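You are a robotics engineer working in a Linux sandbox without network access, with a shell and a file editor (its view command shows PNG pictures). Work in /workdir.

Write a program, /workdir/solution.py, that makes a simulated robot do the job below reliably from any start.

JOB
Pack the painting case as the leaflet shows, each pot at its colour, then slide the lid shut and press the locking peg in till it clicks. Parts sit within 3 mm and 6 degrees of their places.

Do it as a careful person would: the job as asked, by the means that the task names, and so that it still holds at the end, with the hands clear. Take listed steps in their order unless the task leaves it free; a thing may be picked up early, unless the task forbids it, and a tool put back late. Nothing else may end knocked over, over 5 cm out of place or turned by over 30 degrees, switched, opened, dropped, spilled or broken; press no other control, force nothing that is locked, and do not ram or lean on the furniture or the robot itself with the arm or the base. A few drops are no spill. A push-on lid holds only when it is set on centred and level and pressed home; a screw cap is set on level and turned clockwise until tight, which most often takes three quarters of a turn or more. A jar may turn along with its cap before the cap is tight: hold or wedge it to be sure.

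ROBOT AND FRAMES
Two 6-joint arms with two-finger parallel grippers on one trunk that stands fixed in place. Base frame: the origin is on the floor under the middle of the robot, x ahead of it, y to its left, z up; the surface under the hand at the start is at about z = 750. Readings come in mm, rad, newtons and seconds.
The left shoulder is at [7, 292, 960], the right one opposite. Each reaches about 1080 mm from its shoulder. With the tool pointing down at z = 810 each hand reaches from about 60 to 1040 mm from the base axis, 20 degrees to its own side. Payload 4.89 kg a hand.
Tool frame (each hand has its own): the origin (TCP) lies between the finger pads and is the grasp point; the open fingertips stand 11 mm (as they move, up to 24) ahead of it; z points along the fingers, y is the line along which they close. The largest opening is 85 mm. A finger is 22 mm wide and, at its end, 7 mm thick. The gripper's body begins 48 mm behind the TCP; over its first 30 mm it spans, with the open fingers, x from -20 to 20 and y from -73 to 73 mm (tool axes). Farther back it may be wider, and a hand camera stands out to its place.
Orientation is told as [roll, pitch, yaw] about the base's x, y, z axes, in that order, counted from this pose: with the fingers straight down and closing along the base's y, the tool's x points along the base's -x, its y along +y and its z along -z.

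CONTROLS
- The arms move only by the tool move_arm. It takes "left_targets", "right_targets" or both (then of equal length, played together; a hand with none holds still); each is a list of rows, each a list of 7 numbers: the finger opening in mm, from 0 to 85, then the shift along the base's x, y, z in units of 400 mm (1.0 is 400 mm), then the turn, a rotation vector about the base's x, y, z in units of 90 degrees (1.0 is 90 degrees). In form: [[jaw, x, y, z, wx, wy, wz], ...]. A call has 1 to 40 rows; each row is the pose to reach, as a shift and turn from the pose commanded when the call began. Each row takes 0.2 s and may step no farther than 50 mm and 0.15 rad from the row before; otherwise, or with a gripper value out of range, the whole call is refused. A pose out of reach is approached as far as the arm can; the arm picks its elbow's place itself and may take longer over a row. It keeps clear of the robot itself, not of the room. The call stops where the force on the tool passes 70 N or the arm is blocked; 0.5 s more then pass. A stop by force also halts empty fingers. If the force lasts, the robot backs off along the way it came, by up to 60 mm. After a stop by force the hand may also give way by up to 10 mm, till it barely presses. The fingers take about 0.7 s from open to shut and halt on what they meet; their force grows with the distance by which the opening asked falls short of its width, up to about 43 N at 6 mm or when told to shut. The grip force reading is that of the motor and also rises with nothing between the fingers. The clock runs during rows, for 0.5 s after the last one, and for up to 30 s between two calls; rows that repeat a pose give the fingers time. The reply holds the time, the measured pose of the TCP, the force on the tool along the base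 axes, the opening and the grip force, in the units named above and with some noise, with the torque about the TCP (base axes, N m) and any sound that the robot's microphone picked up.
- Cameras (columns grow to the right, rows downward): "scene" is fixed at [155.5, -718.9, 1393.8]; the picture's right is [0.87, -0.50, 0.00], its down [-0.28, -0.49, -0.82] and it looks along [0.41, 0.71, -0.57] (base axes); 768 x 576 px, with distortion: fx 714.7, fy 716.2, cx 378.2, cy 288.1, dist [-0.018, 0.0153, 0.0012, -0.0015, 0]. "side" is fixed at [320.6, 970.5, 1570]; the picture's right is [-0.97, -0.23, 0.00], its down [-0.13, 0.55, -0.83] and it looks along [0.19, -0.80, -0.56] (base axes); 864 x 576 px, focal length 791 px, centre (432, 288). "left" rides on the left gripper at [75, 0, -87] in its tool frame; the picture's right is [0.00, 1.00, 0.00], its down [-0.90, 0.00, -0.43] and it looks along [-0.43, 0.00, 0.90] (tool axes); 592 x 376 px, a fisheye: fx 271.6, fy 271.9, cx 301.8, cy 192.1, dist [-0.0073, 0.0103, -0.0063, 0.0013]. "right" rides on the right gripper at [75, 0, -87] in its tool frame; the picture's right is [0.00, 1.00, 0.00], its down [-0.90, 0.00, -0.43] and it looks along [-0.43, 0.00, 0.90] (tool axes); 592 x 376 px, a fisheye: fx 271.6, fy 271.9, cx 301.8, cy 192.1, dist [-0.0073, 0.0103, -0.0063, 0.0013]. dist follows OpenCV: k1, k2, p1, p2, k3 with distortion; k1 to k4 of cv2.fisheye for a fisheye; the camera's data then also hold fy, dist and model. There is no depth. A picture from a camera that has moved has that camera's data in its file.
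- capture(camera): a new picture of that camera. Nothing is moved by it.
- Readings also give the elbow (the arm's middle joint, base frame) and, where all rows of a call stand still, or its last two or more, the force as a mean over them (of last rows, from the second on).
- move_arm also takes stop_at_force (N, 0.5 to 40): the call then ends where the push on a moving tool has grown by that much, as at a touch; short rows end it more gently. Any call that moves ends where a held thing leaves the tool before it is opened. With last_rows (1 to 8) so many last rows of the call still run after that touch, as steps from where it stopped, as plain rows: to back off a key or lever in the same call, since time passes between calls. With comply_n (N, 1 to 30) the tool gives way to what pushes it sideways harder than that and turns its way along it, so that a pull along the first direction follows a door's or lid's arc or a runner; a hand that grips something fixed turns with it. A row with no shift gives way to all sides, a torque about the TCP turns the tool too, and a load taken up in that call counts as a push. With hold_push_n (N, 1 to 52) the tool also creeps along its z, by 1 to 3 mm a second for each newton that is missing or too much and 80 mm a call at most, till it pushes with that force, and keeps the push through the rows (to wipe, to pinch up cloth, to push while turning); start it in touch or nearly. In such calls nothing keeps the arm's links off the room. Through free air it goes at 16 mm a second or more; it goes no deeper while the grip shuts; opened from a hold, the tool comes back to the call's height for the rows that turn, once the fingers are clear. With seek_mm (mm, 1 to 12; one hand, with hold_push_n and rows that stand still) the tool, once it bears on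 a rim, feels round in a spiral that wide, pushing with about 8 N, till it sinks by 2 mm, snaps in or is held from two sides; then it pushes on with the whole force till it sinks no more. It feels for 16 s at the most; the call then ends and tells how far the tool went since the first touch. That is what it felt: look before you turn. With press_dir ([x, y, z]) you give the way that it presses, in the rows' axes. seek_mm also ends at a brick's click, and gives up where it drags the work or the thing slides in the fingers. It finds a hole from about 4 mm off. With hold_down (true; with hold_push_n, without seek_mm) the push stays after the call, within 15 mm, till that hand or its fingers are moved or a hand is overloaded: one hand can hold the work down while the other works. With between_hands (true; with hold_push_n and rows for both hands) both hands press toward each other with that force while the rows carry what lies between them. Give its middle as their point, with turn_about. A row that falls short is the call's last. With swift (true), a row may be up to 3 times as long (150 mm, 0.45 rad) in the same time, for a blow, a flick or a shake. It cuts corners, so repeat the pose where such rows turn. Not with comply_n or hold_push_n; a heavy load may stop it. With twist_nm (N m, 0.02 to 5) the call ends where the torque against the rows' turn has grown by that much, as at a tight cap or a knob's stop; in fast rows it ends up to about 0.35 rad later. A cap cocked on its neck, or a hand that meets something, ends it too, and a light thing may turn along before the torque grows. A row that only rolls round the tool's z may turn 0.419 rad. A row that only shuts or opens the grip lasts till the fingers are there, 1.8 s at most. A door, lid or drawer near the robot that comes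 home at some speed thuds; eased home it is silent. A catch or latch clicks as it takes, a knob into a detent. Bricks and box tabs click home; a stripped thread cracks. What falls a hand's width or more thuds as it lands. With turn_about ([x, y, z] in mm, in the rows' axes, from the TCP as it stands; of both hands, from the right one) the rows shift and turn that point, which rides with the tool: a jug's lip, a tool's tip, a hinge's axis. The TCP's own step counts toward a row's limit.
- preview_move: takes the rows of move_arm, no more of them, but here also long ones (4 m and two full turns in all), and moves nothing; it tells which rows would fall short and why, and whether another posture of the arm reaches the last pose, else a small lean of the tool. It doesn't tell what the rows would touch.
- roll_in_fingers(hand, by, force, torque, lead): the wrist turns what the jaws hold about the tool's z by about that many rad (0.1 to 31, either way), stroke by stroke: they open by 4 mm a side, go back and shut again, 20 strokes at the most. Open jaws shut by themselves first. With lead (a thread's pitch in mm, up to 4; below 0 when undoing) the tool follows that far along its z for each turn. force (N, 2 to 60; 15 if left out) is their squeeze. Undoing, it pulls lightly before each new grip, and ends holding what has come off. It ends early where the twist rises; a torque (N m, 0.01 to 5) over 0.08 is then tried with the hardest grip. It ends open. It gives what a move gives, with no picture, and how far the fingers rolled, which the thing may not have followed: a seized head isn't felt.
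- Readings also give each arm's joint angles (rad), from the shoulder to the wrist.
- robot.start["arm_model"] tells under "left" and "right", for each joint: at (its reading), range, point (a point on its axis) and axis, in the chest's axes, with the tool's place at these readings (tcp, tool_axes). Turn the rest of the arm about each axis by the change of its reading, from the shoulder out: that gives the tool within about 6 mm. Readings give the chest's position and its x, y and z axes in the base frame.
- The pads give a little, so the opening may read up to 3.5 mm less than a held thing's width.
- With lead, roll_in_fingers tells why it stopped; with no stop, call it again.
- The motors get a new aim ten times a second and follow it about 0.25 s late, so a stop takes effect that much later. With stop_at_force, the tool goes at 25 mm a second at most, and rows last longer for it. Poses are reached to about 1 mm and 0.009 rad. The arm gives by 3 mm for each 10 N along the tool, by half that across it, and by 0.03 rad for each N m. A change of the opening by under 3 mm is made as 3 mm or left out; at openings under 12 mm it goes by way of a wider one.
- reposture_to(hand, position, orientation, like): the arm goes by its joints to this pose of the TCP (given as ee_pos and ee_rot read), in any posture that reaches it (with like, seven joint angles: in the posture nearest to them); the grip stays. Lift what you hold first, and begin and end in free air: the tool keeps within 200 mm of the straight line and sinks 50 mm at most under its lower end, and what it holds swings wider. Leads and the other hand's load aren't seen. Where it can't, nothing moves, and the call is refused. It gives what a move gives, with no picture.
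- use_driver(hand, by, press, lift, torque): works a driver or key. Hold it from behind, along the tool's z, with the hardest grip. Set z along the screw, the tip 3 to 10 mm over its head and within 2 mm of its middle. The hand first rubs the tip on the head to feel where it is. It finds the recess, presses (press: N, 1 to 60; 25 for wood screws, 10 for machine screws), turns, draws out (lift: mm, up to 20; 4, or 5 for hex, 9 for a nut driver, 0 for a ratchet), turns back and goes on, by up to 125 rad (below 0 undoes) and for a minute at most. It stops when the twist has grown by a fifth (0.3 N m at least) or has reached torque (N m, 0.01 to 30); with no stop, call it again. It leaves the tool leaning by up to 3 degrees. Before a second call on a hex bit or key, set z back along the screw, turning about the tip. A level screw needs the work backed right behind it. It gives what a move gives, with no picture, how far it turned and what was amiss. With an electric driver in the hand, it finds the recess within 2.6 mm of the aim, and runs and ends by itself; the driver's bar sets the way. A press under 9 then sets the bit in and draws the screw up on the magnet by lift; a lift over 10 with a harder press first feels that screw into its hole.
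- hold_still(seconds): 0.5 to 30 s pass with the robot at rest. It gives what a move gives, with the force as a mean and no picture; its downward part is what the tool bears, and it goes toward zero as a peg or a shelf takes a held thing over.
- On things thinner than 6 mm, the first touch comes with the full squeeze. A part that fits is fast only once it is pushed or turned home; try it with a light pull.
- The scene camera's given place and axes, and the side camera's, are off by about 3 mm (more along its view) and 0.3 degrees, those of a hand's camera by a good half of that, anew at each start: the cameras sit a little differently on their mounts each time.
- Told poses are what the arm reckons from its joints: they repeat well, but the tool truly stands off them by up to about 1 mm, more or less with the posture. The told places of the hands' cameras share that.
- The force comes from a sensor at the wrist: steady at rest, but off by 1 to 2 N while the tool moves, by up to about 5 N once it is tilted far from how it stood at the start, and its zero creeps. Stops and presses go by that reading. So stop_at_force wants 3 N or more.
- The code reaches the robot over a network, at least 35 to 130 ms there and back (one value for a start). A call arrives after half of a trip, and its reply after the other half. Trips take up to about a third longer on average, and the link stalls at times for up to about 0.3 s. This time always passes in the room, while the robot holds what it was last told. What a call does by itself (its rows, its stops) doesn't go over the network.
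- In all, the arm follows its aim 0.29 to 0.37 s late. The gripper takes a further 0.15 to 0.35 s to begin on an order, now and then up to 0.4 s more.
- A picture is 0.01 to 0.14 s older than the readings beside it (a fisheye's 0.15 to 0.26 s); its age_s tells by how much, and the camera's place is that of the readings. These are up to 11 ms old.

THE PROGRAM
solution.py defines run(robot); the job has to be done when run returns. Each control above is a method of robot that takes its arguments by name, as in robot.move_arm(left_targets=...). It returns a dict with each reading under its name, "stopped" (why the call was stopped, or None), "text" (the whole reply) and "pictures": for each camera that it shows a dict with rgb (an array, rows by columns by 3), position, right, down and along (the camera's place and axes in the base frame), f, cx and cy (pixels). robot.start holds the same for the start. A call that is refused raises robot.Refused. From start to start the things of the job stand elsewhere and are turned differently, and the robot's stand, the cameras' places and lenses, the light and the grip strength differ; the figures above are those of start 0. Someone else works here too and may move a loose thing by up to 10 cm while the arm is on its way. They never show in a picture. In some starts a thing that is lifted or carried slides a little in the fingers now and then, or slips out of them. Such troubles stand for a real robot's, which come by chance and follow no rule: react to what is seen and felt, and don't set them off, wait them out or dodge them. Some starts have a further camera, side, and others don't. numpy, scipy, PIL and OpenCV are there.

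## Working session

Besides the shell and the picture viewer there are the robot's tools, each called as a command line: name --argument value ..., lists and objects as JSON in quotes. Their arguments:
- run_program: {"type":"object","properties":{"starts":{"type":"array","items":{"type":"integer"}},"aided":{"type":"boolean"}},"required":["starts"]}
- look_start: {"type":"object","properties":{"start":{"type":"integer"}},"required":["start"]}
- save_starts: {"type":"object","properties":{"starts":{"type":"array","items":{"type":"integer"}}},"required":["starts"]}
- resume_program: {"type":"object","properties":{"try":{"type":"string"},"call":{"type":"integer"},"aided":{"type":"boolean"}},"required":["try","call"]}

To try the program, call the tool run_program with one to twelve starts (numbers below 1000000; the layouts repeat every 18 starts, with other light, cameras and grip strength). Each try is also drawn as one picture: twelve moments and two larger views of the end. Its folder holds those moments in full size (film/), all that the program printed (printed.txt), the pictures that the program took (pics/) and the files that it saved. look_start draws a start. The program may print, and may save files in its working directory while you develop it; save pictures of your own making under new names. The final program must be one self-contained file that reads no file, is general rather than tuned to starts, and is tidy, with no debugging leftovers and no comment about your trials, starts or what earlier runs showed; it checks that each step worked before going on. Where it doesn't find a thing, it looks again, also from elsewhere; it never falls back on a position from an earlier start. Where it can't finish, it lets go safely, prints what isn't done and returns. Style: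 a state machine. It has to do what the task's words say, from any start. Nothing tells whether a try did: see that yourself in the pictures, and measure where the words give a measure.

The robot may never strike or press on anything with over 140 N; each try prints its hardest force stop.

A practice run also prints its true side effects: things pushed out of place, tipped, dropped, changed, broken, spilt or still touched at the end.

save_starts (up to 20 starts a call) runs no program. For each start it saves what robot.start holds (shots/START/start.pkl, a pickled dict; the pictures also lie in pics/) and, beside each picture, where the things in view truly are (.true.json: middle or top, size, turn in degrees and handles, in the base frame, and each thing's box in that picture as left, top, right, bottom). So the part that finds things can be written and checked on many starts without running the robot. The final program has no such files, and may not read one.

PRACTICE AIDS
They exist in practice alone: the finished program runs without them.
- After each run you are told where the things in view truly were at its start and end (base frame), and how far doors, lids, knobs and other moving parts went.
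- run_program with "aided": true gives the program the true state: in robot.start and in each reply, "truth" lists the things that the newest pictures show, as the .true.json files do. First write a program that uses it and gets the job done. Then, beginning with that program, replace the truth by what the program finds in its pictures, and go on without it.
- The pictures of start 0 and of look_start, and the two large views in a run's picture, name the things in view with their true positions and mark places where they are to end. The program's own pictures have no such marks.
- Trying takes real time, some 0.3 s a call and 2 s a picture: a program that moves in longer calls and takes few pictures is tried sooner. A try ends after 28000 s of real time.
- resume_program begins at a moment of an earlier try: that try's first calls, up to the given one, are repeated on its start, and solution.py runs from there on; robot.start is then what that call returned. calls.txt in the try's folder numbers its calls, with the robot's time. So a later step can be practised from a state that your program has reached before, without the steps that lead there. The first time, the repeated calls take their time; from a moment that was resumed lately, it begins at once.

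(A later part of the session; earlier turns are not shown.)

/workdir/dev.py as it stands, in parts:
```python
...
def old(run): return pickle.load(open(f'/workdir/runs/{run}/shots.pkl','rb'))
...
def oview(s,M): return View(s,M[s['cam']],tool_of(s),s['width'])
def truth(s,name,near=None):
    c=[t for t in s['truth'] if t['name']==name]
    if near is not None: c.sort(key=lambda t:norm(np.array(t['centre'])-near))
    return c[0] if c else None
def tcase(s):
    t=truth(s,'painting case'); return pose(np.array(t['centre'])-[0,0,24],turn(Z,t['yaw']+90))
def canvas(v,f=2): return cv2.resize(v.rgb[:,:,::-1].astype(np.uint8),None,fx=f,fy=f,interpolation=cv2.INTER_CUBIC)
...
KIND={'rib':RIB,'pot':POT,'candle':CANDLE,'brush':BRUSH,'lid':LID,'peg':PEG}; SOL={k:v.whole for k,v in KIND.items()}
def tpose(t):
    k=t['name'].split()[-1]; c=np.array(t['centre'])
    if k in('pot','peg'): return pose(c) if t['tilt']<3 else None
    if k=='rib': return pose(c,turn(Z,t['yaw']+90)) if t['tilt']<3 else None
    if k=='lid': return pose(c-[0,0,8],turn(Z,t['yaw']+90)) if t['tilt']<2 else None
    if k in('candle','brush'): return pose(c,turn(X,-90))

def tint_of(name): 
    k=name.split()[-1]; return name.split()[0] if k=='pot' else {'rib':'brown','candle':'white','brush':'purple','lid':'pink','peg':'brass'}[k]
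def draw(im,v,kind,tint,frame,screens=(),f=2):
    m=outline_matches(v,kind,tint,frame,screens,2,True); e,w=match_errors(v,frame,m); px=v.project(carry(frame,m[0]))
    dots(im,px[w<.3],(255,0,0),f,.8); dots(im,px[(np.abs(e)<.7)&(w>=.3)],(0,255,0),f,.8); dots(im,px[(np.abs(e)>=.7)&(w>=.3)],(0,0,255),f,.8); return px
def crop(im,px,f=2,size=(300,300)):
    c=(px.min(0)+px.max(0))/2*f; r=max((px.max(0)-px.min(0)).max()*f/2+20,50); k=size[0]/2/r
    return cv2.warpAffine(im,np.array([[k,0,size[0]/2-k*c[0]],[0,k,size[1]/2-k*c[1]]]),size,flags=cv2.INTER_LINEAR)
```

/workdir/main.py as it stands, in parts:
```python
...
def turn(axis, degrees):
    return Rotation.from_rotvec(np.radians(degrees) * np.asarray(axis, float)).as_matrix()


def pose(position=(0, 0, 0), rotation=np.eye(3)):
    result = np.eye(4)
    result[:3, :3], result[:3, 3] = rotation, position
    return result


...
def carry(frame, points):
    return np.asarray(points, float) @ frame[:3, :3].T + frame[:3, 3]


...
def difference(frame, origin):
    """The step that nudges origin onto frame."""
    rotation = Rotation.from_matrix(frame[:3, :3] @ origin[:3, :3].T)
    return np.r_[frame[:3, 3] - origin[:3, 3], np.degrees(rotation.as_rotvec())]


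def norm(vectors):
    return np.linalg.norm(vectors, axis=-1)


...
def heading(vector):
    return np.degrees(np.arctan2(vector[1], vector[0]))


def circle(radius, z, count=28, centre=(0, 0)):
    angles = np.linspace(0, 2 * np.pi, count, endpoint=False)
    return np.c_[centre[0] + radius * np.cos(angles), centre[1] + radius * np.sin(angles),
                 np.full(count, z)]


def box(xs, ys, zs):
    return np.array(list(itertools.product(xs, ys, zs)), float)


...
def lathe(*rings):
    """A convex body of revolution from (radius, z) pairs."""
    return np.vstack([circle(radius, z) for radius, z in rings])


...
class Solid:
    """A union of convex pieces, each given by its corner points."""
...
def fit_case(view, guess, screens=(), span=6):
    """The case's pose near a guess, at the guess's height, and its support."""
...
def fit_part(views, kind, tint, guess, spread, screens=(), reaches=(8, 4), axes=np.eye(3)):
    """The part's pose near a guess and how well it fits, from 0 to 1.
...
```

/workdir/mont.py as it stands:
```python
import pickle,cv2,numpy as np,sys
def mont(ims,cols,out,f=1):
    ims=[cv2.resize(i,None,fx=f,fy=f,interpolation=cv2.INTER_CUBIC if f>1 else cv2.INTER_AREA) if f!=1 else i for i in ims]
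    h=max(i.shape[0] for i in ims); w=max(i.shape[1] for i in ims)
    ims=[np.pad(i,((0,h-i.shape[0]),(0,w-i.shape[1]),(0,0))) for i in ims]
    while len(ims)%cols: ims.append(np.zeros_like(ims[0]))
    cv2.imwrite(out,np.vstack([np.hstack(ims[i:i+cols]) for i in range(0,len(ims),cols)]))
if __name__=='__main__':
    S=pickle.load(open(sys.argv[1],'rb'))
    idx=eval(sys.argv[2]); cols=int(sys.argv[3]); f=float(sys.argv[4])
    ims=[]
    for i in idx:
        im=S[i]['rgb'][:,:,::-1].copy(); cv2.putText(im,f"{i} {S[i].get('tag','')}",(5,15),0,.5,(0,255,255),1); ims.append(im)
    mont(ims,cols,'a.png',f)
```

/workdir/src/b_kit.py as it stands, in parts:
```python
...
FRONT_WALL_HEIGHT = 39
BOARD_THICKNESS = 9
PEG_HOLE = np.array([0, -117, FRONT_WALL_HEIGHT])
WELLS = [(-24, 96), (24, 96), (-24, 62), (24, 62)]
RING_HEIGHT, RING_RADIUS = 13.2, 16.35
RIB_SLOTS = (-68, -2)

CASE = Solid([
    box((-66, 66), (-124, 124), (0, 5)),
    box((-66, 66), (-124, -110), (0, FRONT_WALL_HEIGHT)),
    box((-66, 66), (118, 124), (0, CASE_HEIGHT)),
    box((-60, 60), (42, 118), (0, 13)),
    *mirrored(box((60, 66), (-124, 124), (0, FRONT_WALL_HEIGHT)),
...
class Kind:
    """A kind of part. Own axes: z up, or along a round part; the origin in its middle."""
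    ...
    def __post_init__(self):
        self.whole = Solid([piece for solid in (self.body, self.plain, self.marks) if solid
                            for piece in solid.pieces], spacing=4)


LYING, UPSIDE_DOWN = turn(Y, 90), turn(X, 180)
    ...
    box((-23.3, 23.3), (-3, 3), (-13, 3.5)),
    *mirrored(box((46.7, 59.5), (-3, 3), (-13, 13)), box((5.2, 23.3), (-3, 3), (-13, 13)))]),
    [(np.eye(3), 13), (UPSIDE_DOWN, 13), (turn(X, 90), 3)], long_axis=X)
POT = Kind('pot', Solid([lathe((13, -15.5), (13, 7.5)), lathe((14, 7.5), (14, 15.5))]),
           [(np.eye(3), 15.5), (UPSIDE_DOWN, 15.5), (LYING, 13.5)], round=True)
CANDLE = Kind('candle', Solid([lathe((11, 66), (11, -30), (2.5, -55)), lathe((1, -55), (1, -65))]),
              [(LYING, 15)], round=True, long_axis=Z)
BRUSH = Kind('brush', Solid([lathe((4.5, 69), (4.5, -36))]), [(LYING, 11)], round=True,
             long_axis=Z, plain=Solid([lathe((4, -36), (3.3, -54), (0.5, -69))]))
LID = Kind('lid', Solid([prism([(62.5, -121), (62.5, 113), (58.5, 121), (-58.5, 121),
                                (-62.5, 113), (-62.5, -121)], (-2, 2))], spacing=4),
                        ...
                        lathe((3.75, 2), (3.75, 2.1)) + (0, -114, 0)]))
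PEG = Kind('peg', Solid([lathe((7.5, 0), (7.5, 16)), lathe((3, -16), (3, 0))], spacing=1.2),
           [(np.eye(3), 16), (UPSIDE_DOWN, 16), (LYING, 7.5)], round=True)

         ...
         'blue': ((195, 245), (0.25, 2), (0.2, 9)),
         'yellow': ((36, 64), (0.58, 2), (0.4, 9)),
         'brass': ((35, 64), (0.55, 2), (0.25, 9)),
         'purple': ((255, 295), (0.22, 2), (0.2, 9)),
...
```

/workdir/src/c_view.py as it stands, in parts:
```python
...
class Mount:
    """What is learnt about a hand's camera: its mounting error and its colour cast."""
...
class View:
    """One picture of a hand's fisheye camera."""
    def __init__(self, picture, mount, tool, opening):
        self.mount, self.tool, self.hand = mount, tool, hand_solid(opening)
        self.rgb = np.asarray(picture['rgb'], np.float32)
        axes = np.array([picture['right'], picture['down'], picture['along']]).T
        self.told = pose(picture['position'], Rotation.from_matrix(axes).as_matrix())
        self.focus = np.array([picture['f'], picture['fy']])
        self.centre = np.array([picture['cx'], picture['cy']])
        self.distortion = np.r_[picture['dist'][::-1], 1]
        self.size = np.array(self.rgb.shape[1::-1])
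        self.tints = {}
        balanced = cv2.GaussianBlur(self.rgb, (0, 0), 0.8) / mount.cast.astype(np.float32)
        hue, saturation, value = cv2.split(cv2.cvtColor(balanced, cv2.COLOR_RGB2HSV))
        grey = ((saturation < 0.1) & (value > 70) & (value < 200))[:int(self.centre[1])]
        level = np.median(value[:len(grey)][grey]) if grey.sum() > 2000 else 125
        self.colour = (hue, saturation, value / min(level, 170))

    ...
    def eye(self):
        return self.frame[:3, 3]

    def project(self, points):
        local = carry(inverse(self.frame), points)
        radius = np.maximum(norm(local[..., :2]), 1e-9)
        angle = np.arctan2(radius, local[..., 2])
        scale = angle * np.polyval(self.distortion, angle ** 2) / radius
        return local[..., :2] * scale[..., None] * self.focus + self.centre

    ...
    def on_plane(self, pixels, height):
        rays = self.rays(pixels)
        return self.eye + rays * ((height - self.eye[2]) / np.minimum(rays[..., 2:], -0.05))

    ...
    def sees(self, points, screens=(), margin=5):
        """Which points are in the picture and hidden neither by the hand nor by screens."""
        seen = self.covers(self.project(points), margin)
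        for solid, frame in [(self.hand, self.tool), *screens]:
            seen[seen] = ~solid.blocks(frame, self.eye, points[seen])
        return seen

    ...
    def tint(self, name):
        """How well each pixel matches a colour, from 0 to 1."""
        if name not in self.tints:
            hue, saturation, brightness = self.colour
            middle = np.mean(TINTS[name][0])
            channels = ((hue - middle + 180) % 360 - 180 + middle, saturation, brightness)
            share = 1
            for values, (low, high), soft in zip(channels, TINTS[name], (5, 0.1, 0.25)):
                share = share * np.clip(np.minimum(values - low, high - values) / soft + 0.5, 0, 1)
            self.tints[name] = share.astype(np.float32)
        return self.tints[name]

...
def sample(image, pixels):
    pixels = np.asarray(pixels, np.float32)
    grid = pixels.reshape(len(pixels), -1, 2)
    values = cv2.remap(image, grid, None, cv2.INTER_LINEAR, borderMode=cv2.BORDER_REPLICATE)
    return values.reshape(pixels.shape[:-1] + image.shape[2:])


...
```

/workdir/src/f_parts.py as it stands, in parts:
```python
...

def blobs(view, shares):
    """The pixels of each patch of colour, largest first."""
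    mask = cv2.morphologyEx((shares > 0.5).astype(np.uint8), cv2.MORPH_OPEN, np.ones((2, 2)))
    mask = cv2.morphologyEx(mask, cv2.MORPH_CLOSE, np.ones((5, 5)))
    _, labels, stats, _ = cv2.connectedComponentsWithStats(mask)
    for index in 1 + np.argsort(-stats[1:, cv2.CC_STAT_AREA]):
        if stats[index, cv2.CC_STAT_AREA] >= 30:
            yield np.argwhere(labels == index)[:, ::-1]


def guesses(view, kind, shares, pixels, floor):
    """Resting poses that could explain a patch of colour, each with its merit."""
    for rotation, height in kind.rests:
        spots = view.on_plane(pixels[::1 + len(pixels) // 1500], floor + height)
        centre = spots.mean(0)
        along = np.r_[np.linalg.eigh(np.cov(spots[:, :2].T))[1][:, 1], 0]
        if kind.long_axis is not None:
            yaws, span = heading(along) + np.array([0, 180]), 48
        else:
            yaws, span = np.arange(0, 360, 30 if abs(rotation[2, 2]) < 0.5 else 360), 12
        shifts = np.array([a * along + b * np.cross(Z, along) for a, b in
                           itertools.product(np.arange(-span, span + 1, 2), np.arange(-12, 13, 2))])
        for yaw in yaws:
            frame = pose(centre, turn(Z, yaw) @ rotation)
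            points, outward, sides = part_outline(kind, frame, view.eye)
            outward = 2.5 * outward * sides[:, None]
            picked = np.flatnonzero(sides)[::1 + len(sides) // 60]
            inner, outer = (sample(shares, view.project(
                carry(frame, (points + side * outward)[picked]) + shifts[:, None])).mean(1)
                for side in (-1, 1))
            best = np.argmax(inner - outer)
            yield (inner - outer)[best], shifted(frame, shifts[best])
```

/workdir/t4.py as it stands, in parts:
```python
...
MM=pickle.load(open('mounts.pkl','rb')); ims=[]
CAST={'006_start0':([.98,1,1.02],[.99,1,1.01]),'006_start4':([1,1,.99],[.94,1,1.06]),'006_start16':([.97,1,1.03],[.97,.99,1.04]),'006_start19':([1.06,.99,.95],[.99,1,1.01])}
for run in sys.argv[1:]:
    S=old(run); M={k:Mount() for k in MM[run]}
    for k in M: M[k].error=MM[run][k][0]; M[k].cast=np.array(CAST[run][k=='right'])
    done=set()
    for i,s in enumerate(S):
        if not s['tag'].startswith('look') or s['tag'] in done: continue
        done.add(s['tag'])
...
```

View /workdir/a.png

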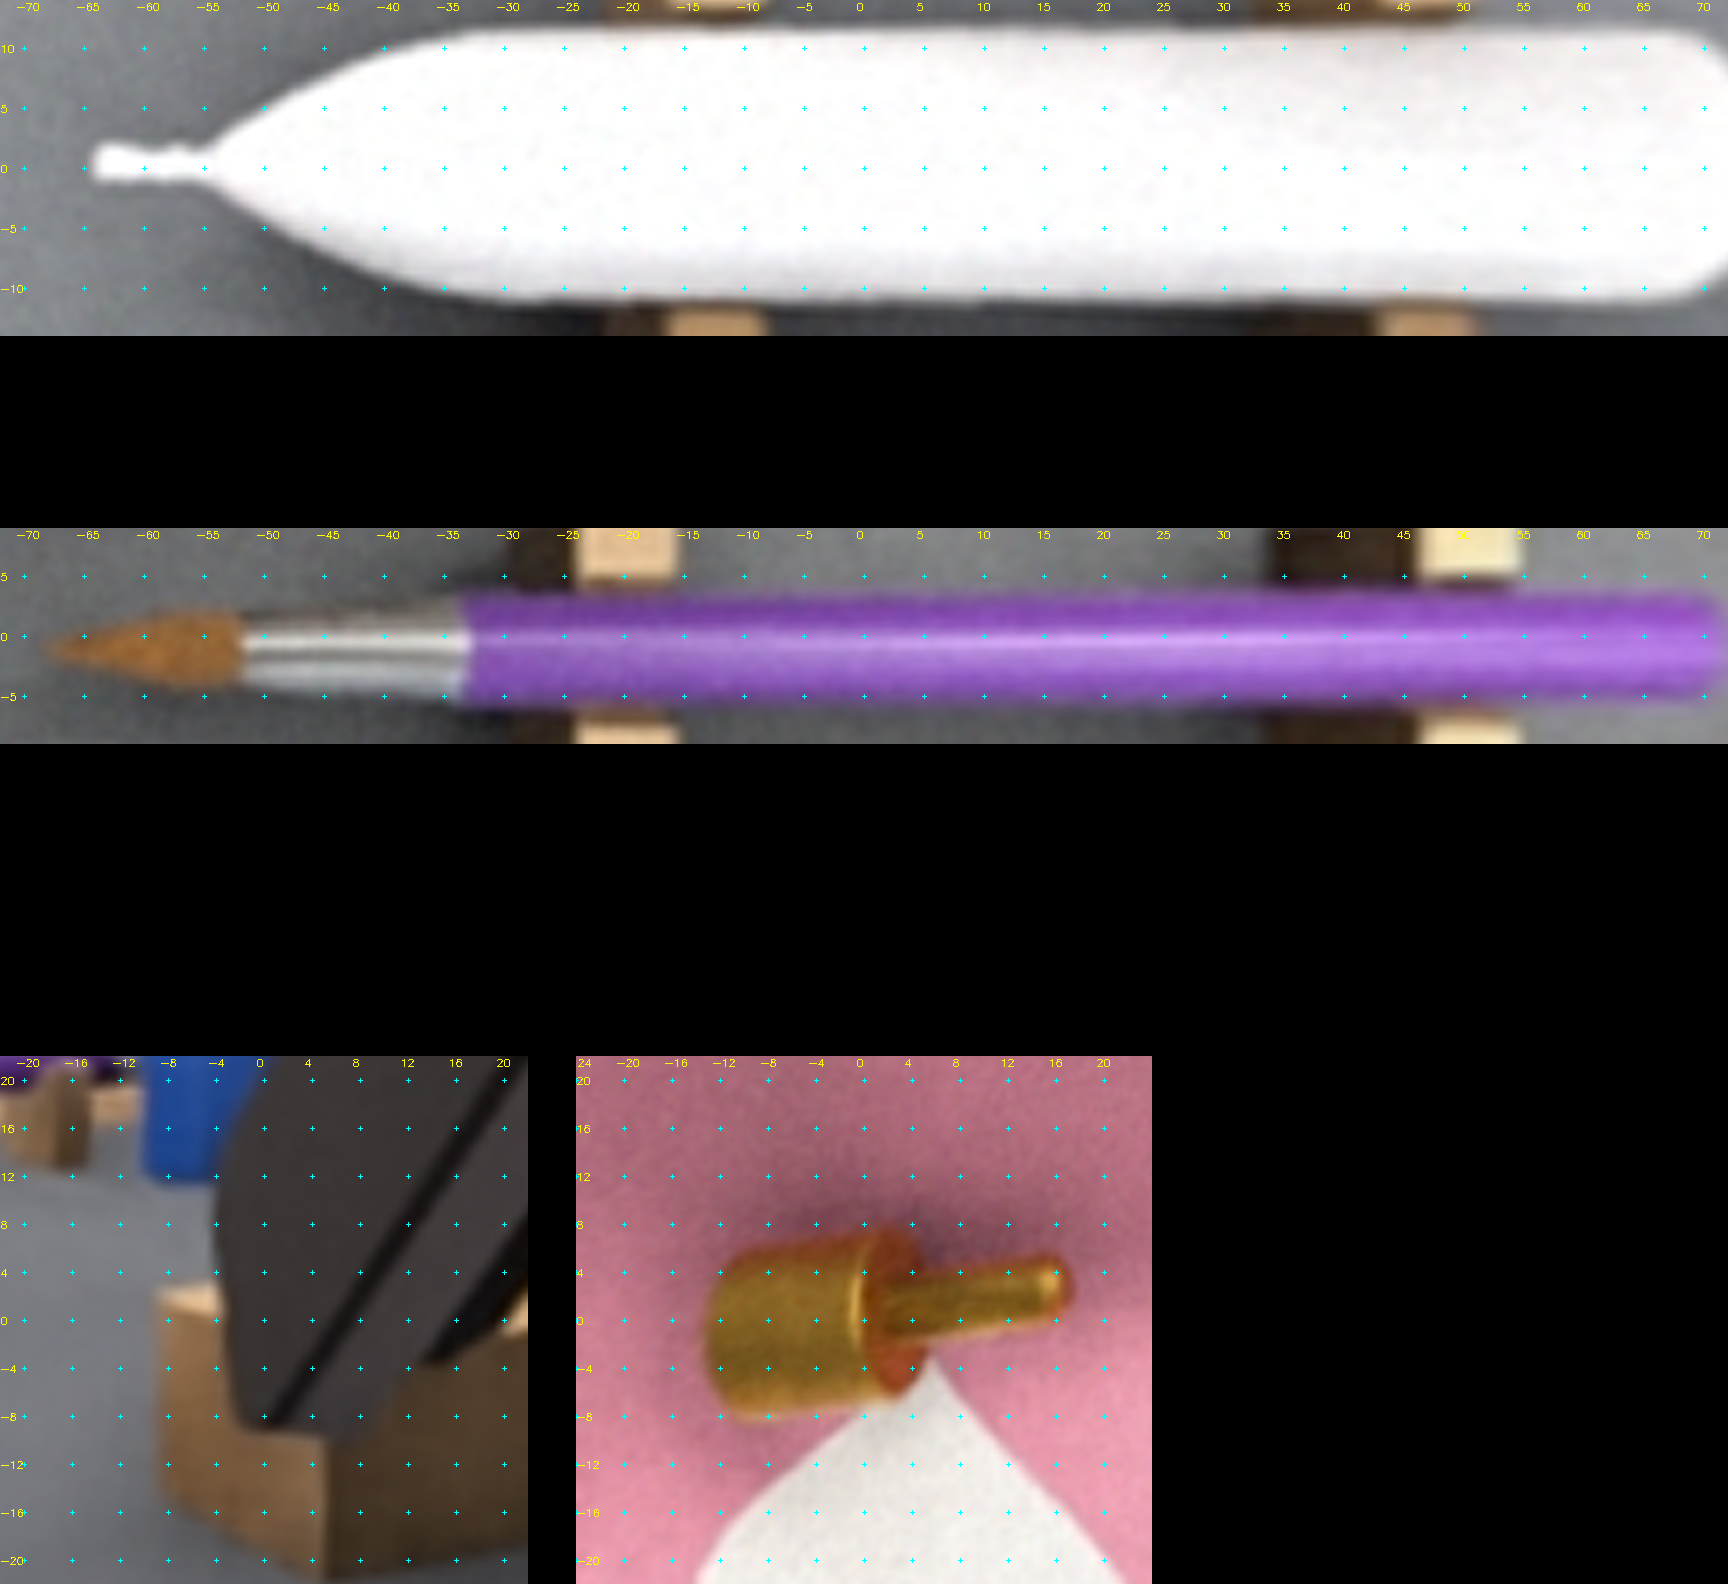

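```bash
cd /workdir && python3 - <<'EOF'
s=open('src/b_kit.py').read()
s=s.replace("""CANDLE = Kind('candle', Solid([lathe((11, 66), (11, -30), (2.5, -55)), lathe((1, -55), (1, -65))]),
              [(LYING, 15)], round=True, long_axis=Z)
BRUSH = Kind('brush', Solid([lathe((4.5, 69), (4.5, -36))]), [(LYING, 11)], round=True,
             long_axis=Z, plain=Solid([lathe((4, -36), (3.3, -54), (0.5, -69))]))""",
"""CANDLE = Kind('candle', Solid([
    lathe((11, 66), (11, -30), (10.6, -34), (9.1, -40), (5.6, -48), (1.2, -55)),
    lathe((1.2, -55), (1.2, -64.5))]), [(LYING, 15)], round=True, long_axis=Z)
BRUSH = Kind('brush', Solid([lathe((4.5, 69), (4.5, -35))]), [(LYING, 11)], round=True,
             long_axis=Z, plain=Solid([lathe((4.3, -35), (3.1, -57), (0.3, -69))]))""")
s=s.replace("""PEG = Kind('peg', Solid([lathe((7.5, 0), (7.5, 16)), lathe((3, -16), (3, 0))], spacing=1.2),
           [(np.eye(3), 16), (UPSIDE_DOWN, 16), (LYING, 7.5)], round=True)""",
"""PEG = Kind('peg', Solid([lathe((7.5, 0), (7.5, 14), (6, 16)), lathe((2, -16), (3, -14), (3, 0))]),
           [(np.eye(3), 16), (UPSIDE_DOWN, 16), (LYING, 7.5)], round=True,
           plain=Solid([lathe((6, 16), (6, 16.1))]))""")
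s=s.replace("'brass': ((35, 64), (0.55, 2), (0.25, 9)),","'brass': ((6, 66), (0.57, 2), (0.25, 9)),\n         'glint': ((45, 190), (-1, 2), (1.4, 9)),")
s=s.replace("'yellow': ((36, 64), (0.58, 2), (0.4, 9))","'yellow': ((36, 66), (0.5, 2), (0.4, 9))")
open('src/b_kit.py','w').write(s)
s=open('src/c_view.py').read()
s=s.replace("""            self.tints[name] = share""","""            if name == 'brass':
                rimmed = cv2.blur((share > 0.5).astype(np.float32), (25, 25)) > 0.03
                share = np.maximum(share, rimmed * np.maximum(*map(self.tint, ('glint', 'white'))))
                share = cv2.morphologyEx(share, cv2.MORPH_CLOSE, np.ones((4, 4)))
            self.tints[name] = share""")
open('src/c_view.py','w').write(s)
s=open('dev.py').read()
s+='''
CAST={'006_start0':([.98,1,1.02],[.99,1,1.01]),'006_start4':([1,1,.99],[.94,1,1.06]),'006_start16':([.97,1,1.03],[.97,.99,1.04]),'006_start19':([1.06,.99,.95],[.99,1,1.01])}
def omounts(run):
    MM=pickle.load(open('/workdir/mounts.pkl','rb')); M={k:Mount() for k in MM[run]}
    for k in M: M[k].error=MM[run][k][0]; M[k].cast=np.array(CAST[run][k=='right'])
    return M
'''
open('dev.py','w').write(s)
EOF
cat > t7.py <<'EOF'
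from dev import *
ims=[]
for run in sys.argv[1:]:
    S=old(run); M=omounts(run)
    for i,s in enumerate(S):
        if not s['tag'].startswith(('over',)) and not ('look' in s['tag'] and 'peg' in s['tag'] and 'look' not in S[i-1]['tag']): continue
        name=s['tag'][5:]; t=truth(s,name,np.array(s['tcp'])); kind=KIND[name.split()[-1]]; tint=tint_of(name); v=oview(s,M)
        g=tpose(t)
        if g is None: continue
        if name in('green paint pot',): continue
        f,q=fit_part([v],kind,tint,g,(2,1,1,1,2,1),reaches=(4,),axes=v.tool[:3,:3])
        o=''
        if truth(s,'painting case') and 'lid' not in name and 'peg' not in name:
            c,sup=fit_case(v,tcase(s),[(kind.whole,f)],4); o=f"case {difference(c,tcase(s))[[0,1,2,5]]} {sup:.2f}"
        print(run[4:],i,name[:9],round(q,2),difference(f,g),o)
        im=canvas(v,3); px=draw(im,v,kind,tint,f,f=3); ims.append(crop(im,px,3,(380,380)))
mont(ims,5,'a.png')
EOF
python3 t7.py 006_start0 006_start4
```

```text
start0 4 notched r 0.72 [-1.26  0.84  0.63 -0.64 -1.92  0.01] case [-0.2   0.69  0.25  0.02] 0.98
start0 7 notched r 0.73 [-1.07  0.52  0.07 -0.37 -0.48 -0.02] case [-0.13  0.79 -0.04  0.01] 1.00
start0 14 blue pain 0.76 [-1.35  0.95 -1.09  1.25 -0.61 -0.  ] case [-1.5   0.61  0.01 -0.12] 0.99
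start0 17 red paint 0.61 [-0.01  0.46  0.08  1.65 -1.4   0.07] case [-1.35  0.68 -0.09 -0.09] 0.95
start0 20 yellow pa 0.57 [-0.77 -0.01  0.01 -1.74 -1.19 -0.01] case [-1.3   0.6  -0.36 -0.08] 0.97
start0 26 blank can 0.76 [ 0.08 -0.08  1.4  -0.91  0.05  0.11] case [-0.36  0.53  0.23  0.02] 0.90
start0 29 blank can 0.74 [-0.7  -0.4   0.96 -1.17  0.13  0.16] case [-0.09  0.65  0.28  0.04] 0.91
start0 33 kit brush 0.63 [-0.6   1.88 -0.26 -1.74  0.02 -0.22] case [-0.93  0.87 -0.32 -0.08] 0.97
start0 36 sliding l 0.71 [-1.17  0.6  -0.23 -0.1  -0.05 -0.06] 
start0 38 locking p 0.78 [-0.54 -0.31 -1.56  0.07  0.82  0.03] 
start0 40 locking p 0.81 [-0.01  0.47 -0.98 -0.25  1.58  0.01] 
start4 4 notched r 0.78 [-0.6   0.54 -0.32  0.12  1.9   0.29] case [-1.01  0.52 -1.88  0.31] 0.99
start4 7 notched r 0.82 [-0.47  0.   -1.38 -0.3   1.22  0.03] case [-0.7   0.15 -2.18  0.35] 1.00
start4 14 blue pain 0.82 [-0.52  0.25 -0.1   0.98  0.2  -0.03] case [-1.32 -1.27  1.24 -0.18] 0.99
start4 17 red paint 0.75 [-0.81  0.09 -0.73  1.3  -0.48  0.  ] case [-1.4  -1.46  1.08 -0.16] 0.94
start4 20 yellow pa 0.82 [-0.77  0.17 -0.37  1.25 -0.2   0.01] case [-1.12 -1.18  1.42 -0.18] 0.94
start4 27 blank can 0.8 [-0.94  0.16 -0.88 -1.74 -0.02  0.33] case [-0.96 -0.19 -1.32  0.33] 0.95
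start4 30 blank can 0.77 [-0.62 -0.41 -1.26 -2.34  0.08  0.35] case [-3.65  0.65 -0.06  0.48] 0.65
start4 33 kit brush 0.71 [-1.09  0.56 -0.95  0.52  0.01 -0.2 ] case [-0.56 -1.1   1.14 -0.13] 1.00
start4 36 sliding l 0.74 [-0.78 -1.19  0.11 -0.16  0.04 -0.06] 
start4 38 locking p 0.76 [ 0.1  -0.96 -1.02 -0.12  0.54 -0.05] 
```

View /workdir/a.png

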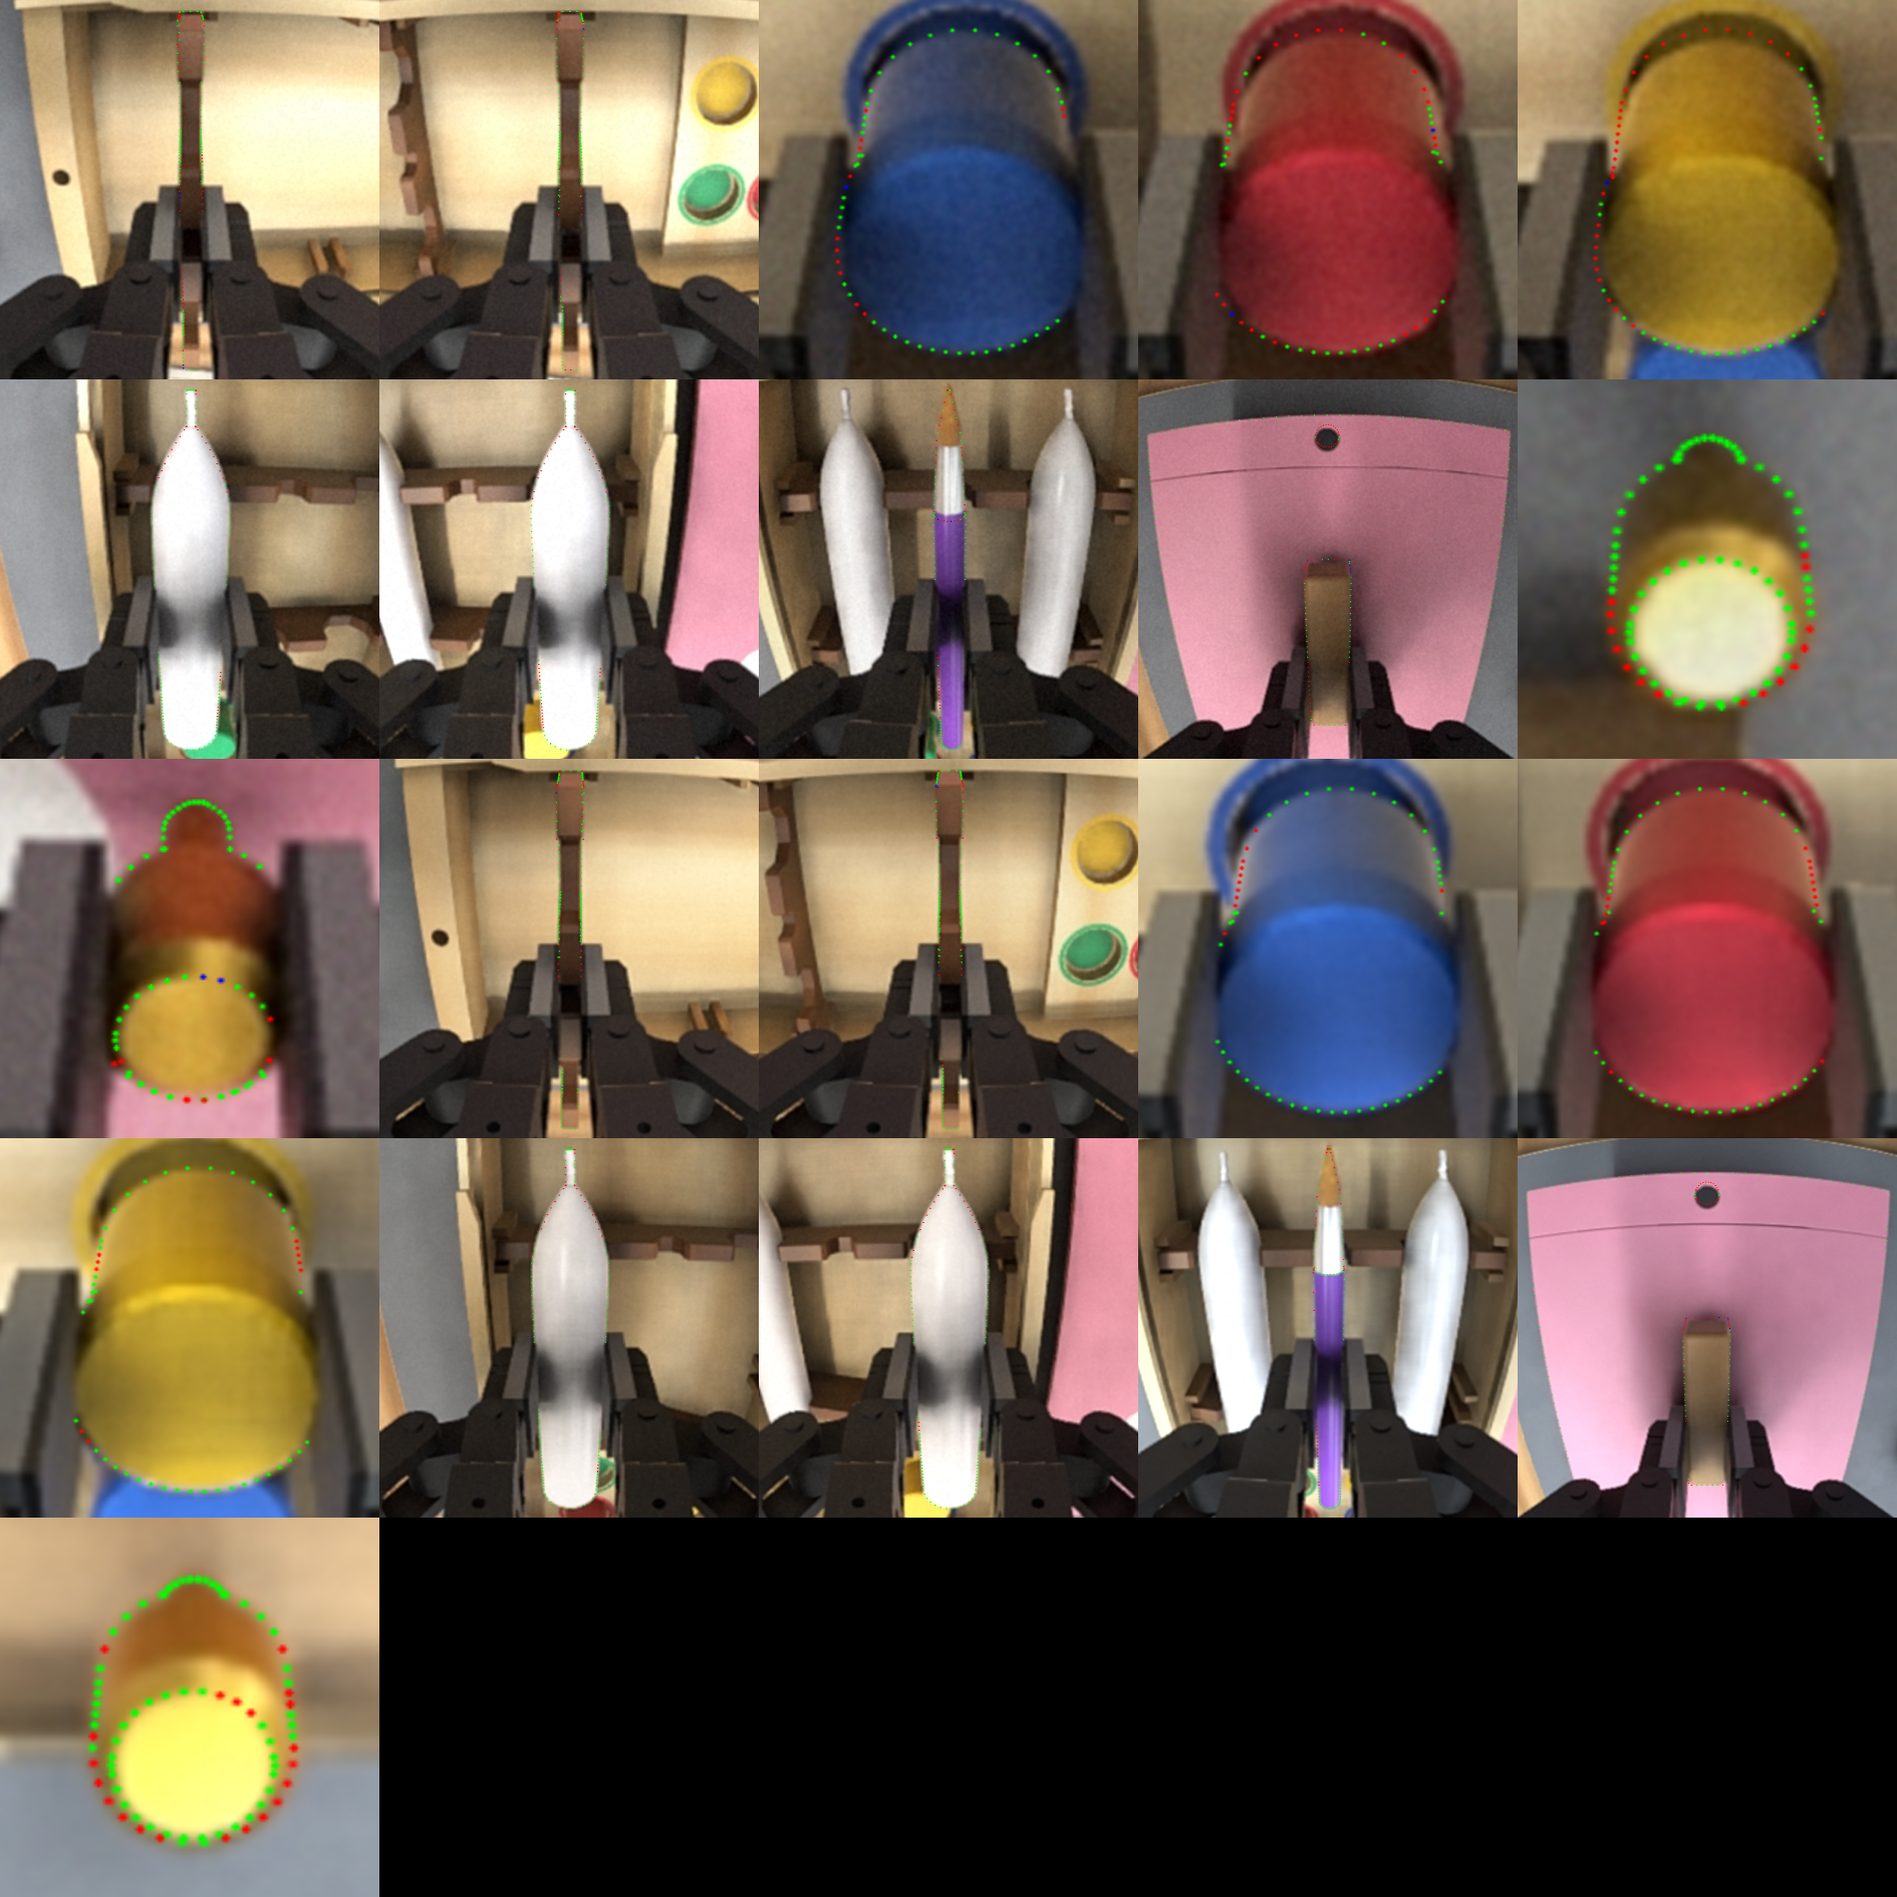

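```bash
cd /workdir && python3 - <<'EOF'
s=open('src/b_kit.py').read()
s=s.replace("""BOARD_THICKNESS = 9
""","""TABLE_HEIGHT, BOARD_THICKNESS = 750, 9
""")
s=s.replace("""(LYING, 13.5)], round=True)""","""(LYING, 13.5)], round=True,
           plain=Solid([lathe((13.6, 15.5), (13.6, 15.6))]))""")
s=s.replace("""box((5.2, 23.3), (-3, 3), (-13, 13)))]),
""","""box((5.2, 23.3), (-3, 3), (-13, 13)))], 1.5),
""")
s=s.replace("""        self.whole = Solid([piece for solid in (self.body, self.plain, self.marks) if solid
                            for piece in solid.pieces], spacing=4)
""","""        self.whole = Solid([piece for solid in (self.body, self.plain, self.marks) if solid
                            for piece in solid.pieces], spacing=4)
        self.length = np.ptp(self.whole.corners, axis=0).max()
""")
open('src/b_kit.py','w').write(s)

s=open('src/c_view.py').read()
s=s.replace("""        self.tints = {}
        balanced = cv2.GaussianBlur(self.rgb, (0, 0), 0.8) / mount.cast.astype(np.float32)
""","""        self.tints = {}
        balanced = cv2.GaussianBlur(self.rgb, (0, 0), 0.8) / mount.cast.astype(np.float32)
""")
s=s.replace("def blobs(view, shares)","def blobs(shares)")
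s+='''def blobs(shares):
    """The pixels of each patch of colour, largest first."""
    mask = cv2.morphologyEx((shares > 0.5).astype(np.uint8), cv2.MORPH_OPEN, np.ones((2, 2)))
    mask = cv2.morphologyEx(mask, cv2.MORPH_CLOSE, np.ones((5, 5)))
    _, labels, stats, _ = cv2.connectedComponentsWithStats(mask)
    for index in 1 + np.argsort(-stats[1:, cv2.CC_STAT_AREA]):
        if stats[index, cv2.CC_STAT_AREA] >= 30:
            yield np.argwhere(labels == index)[:, ::-1]


'''
open('src/c_view.py','w').write(s)

s=open('src/f_parts.py').read()
i=s.index('def blobs'); j=s.index('def guesses'); s=s[:i]+s[j:]
s+='''def best_fit(views, kind, tint, starts, screens):
    """The best of the fits from several starts. Two views also tell height and tilt."""
    spread = (20, 20, 6, 2, 2, 15) if len(views) == 1 else (20, 20, 20, 10, 10, 15)
    return max((fit_part(views, kind, tint, start, spread, screens) for start in starts),
               key=lambda result: result[1], default=(None, 0.0))


'''
open('src/f_parts.py','w').write(s)

s=open('src/e_case.py').read()
s+='''def spot_case(view):
    """Looks for the four coloured wells. Gives the case's pose, or None."""
    base = TABLE_HEIGHT + BOARD_THICKNESS
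    spots = []
    for colour in POT_COLOURS:
        for pixels in itertools.islice(blobs(view.tint(colour)), 5):
            points = view.on_plane(pixels, base + RING_HEIGHT - 4)[:, :2]
            if 15 < np.ptp(points, axis=0).max() < 45:
                spots.append(points.mean(0))
    best, wells = (None, 0.6), np.c_[WELLS, np.zeros(4)]
    for first, second in itertools.permutations(spots, 2):
        if abs(norm(second - first) - norm(wells[1] - wells[0])) < 6:
            rotation = turn(Z, heading(second - first))
            case = pose((*first, base) - rotation @ wells[0], rotation)
            gaps = norm(carry(case, wells)[:, None, :2] - np.array(spots)).min(1)
            if (gaps < 8).all():
                best = max(best, fit_case(view, case, span=8), key=lambda result: result[1])
    return best[0]


def board_cast(view, case):
    """The colour of the grey board around the case."""
    grid = box(np.arange(-150, 111, 5), np.arange(-250, 251, 5), [0])
    points = carry(case, grid)
    colours = sample(view.rgb, view.project(points[view.sees(points, [(CASE, case)])]))
    grey = colours[(np.ptp(colours, axis=1) < 0.2 * colours.max(1)) & (colours.max(1) > 70)
                   & (colours.max(1) < 210)]
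    return np.median(grey / grey.mean(1, keepdims=True), axis=0) if len(grey) > 50 else np.ones(3)


def well_colours(view, case):
    """The colour of each well, in the order of WELLS."""
    floors = [view.project(carry(case, circle(5, RING_HEIGHT - 6, 12, well))) for well in WELLS]
    return max(itertools.permutations(POT_COLOURS), key=lambda colours: sum(
        sample(view.tint(colour), floor).mean() for colour, floor in zip(colours, floors)))


'''
open('src/e_case.py','w').write(s)
s=open('src/b_kit.py').read()
s=s.replace("RIB_SLOTS = (-68, -2)\n","RIB_SLOTS = (-68, -2)\nPOT_COLOURS = ('red', 'green', 'blue', 'yellow')\n")
open('src/b_kit.py','w').write(s)
EOF
cat > t8.py <<'EOF'
from dev import *
import json,time
for k in range(18):
    st=pickle.load(open(f'shots/{k}/start.pkl','rb')); o=f'{k} '
    for side in('left','right'):
        tr=json.load(open(f'shots/{k}/pics/000_{side}.true.json'))['things']; m=Mount()
        v=View(st['pictures'][side],m,pose(st[side+'_ee_pos'],np.diag([-1,1,-1])),85); t=time.time(); c=spot_case(v)
        if c is None: o+=' None '; continue
        o+=f" {difference(c,tcase({'truth':tr}))[[0,1,5]]} {board_cast(v,c)} {''.join(x[0] for x in well_colours(v,c))} {time.time()-t:.1f}"
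    print(o)
EOF
python3 t8.py
```

```text
0  [-2.97 -0.84  0.05] [0.98 1.   1.02] bryg 0.3 [-2.9  -0.91  0.3 ] [1. 1. 1.] bryg 0.2
1  None  [-0.61  3.49 -0.11] [1.04 0.98 0.98] bryg 0.1
2  [-1.12  3.8   0.03] [1.01 0.99 1.  ] bryg 0.2 None 
3  [-2.39  0.55 -0.09] [1.01 0.99 1.  ] bryg 0.2 None 
4  [-6.87  4.54 -0.05] [1.01 1.   0.99] bryg 0.2 [-2.09 -1.57 -0.14] [0.94 1.   1.06] bryg 0.2
5  [-2.84 -1.4   0.02] [0.98 0.99 1.03] bryg 0.2 [-1.5  -1.28  0.07] [0.96 1.   1.04] bryg 0.2
6  [ 2.29 -2.41  0.03] [1.   0.98 1.02] bryg 0.2 None 
7  [-1.48 -0.77  0.02] [0.94 1.   1.06] bryg 0.2 [-1.9   1.34 -0.11] [0.95 0.99 1.06] bryg 0.2
8  [-0.53 -2.64 -0.05] [0.94 1.   1.06] bryg 0.2 [-0.07 -3.6  -0.05] [0.98 0.99 1.02] bryg 0.2
9  None  None 
10  [-3.31  0.32  0.39] [0.98 0.99 1.02] bryg 0.2 None 
11  [-1.5   0.39  0.08] [0.98 0.98 1.04] bryg 0.2 [-2.55  1.01  0.29] [0.97 0.98 1.05] bryg 0.2
12  [-0.69 -2.41 -0.19] [1.   0.99 1.01] bryg 0.2 [-1.61 -4.17  0.03] [0.97 1.   1.03] bryg 0.2
13  [-0.51  3.37  0.23] [1.01 0.99 1.  ] bryg 0.2 None 
14  None  [ 2.56 -0.33 -0.22] [0.99 0.99 1.02] bryg 0.1
15  [-3.23 -0.05 -0.02] [0.99 0.99 1.02] bryg 0.2 [-1.72  0.5  -0.49] [0.99 0.99 1.02] bryg 0.1
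16  [-3.16 -1.21 -0.13] [0.97 1.   1.02] bryg 0.2 [-0.42  0.    0.02] [0.98 0.99 1.03] bryg 0.2
17  [-1.67 -3.18 -0.08] [0.98 0.99 1.03] bryg 0.2 [-1.78  0.55  0.09] [0.99 0.99 1.03] bryg 0.2
```

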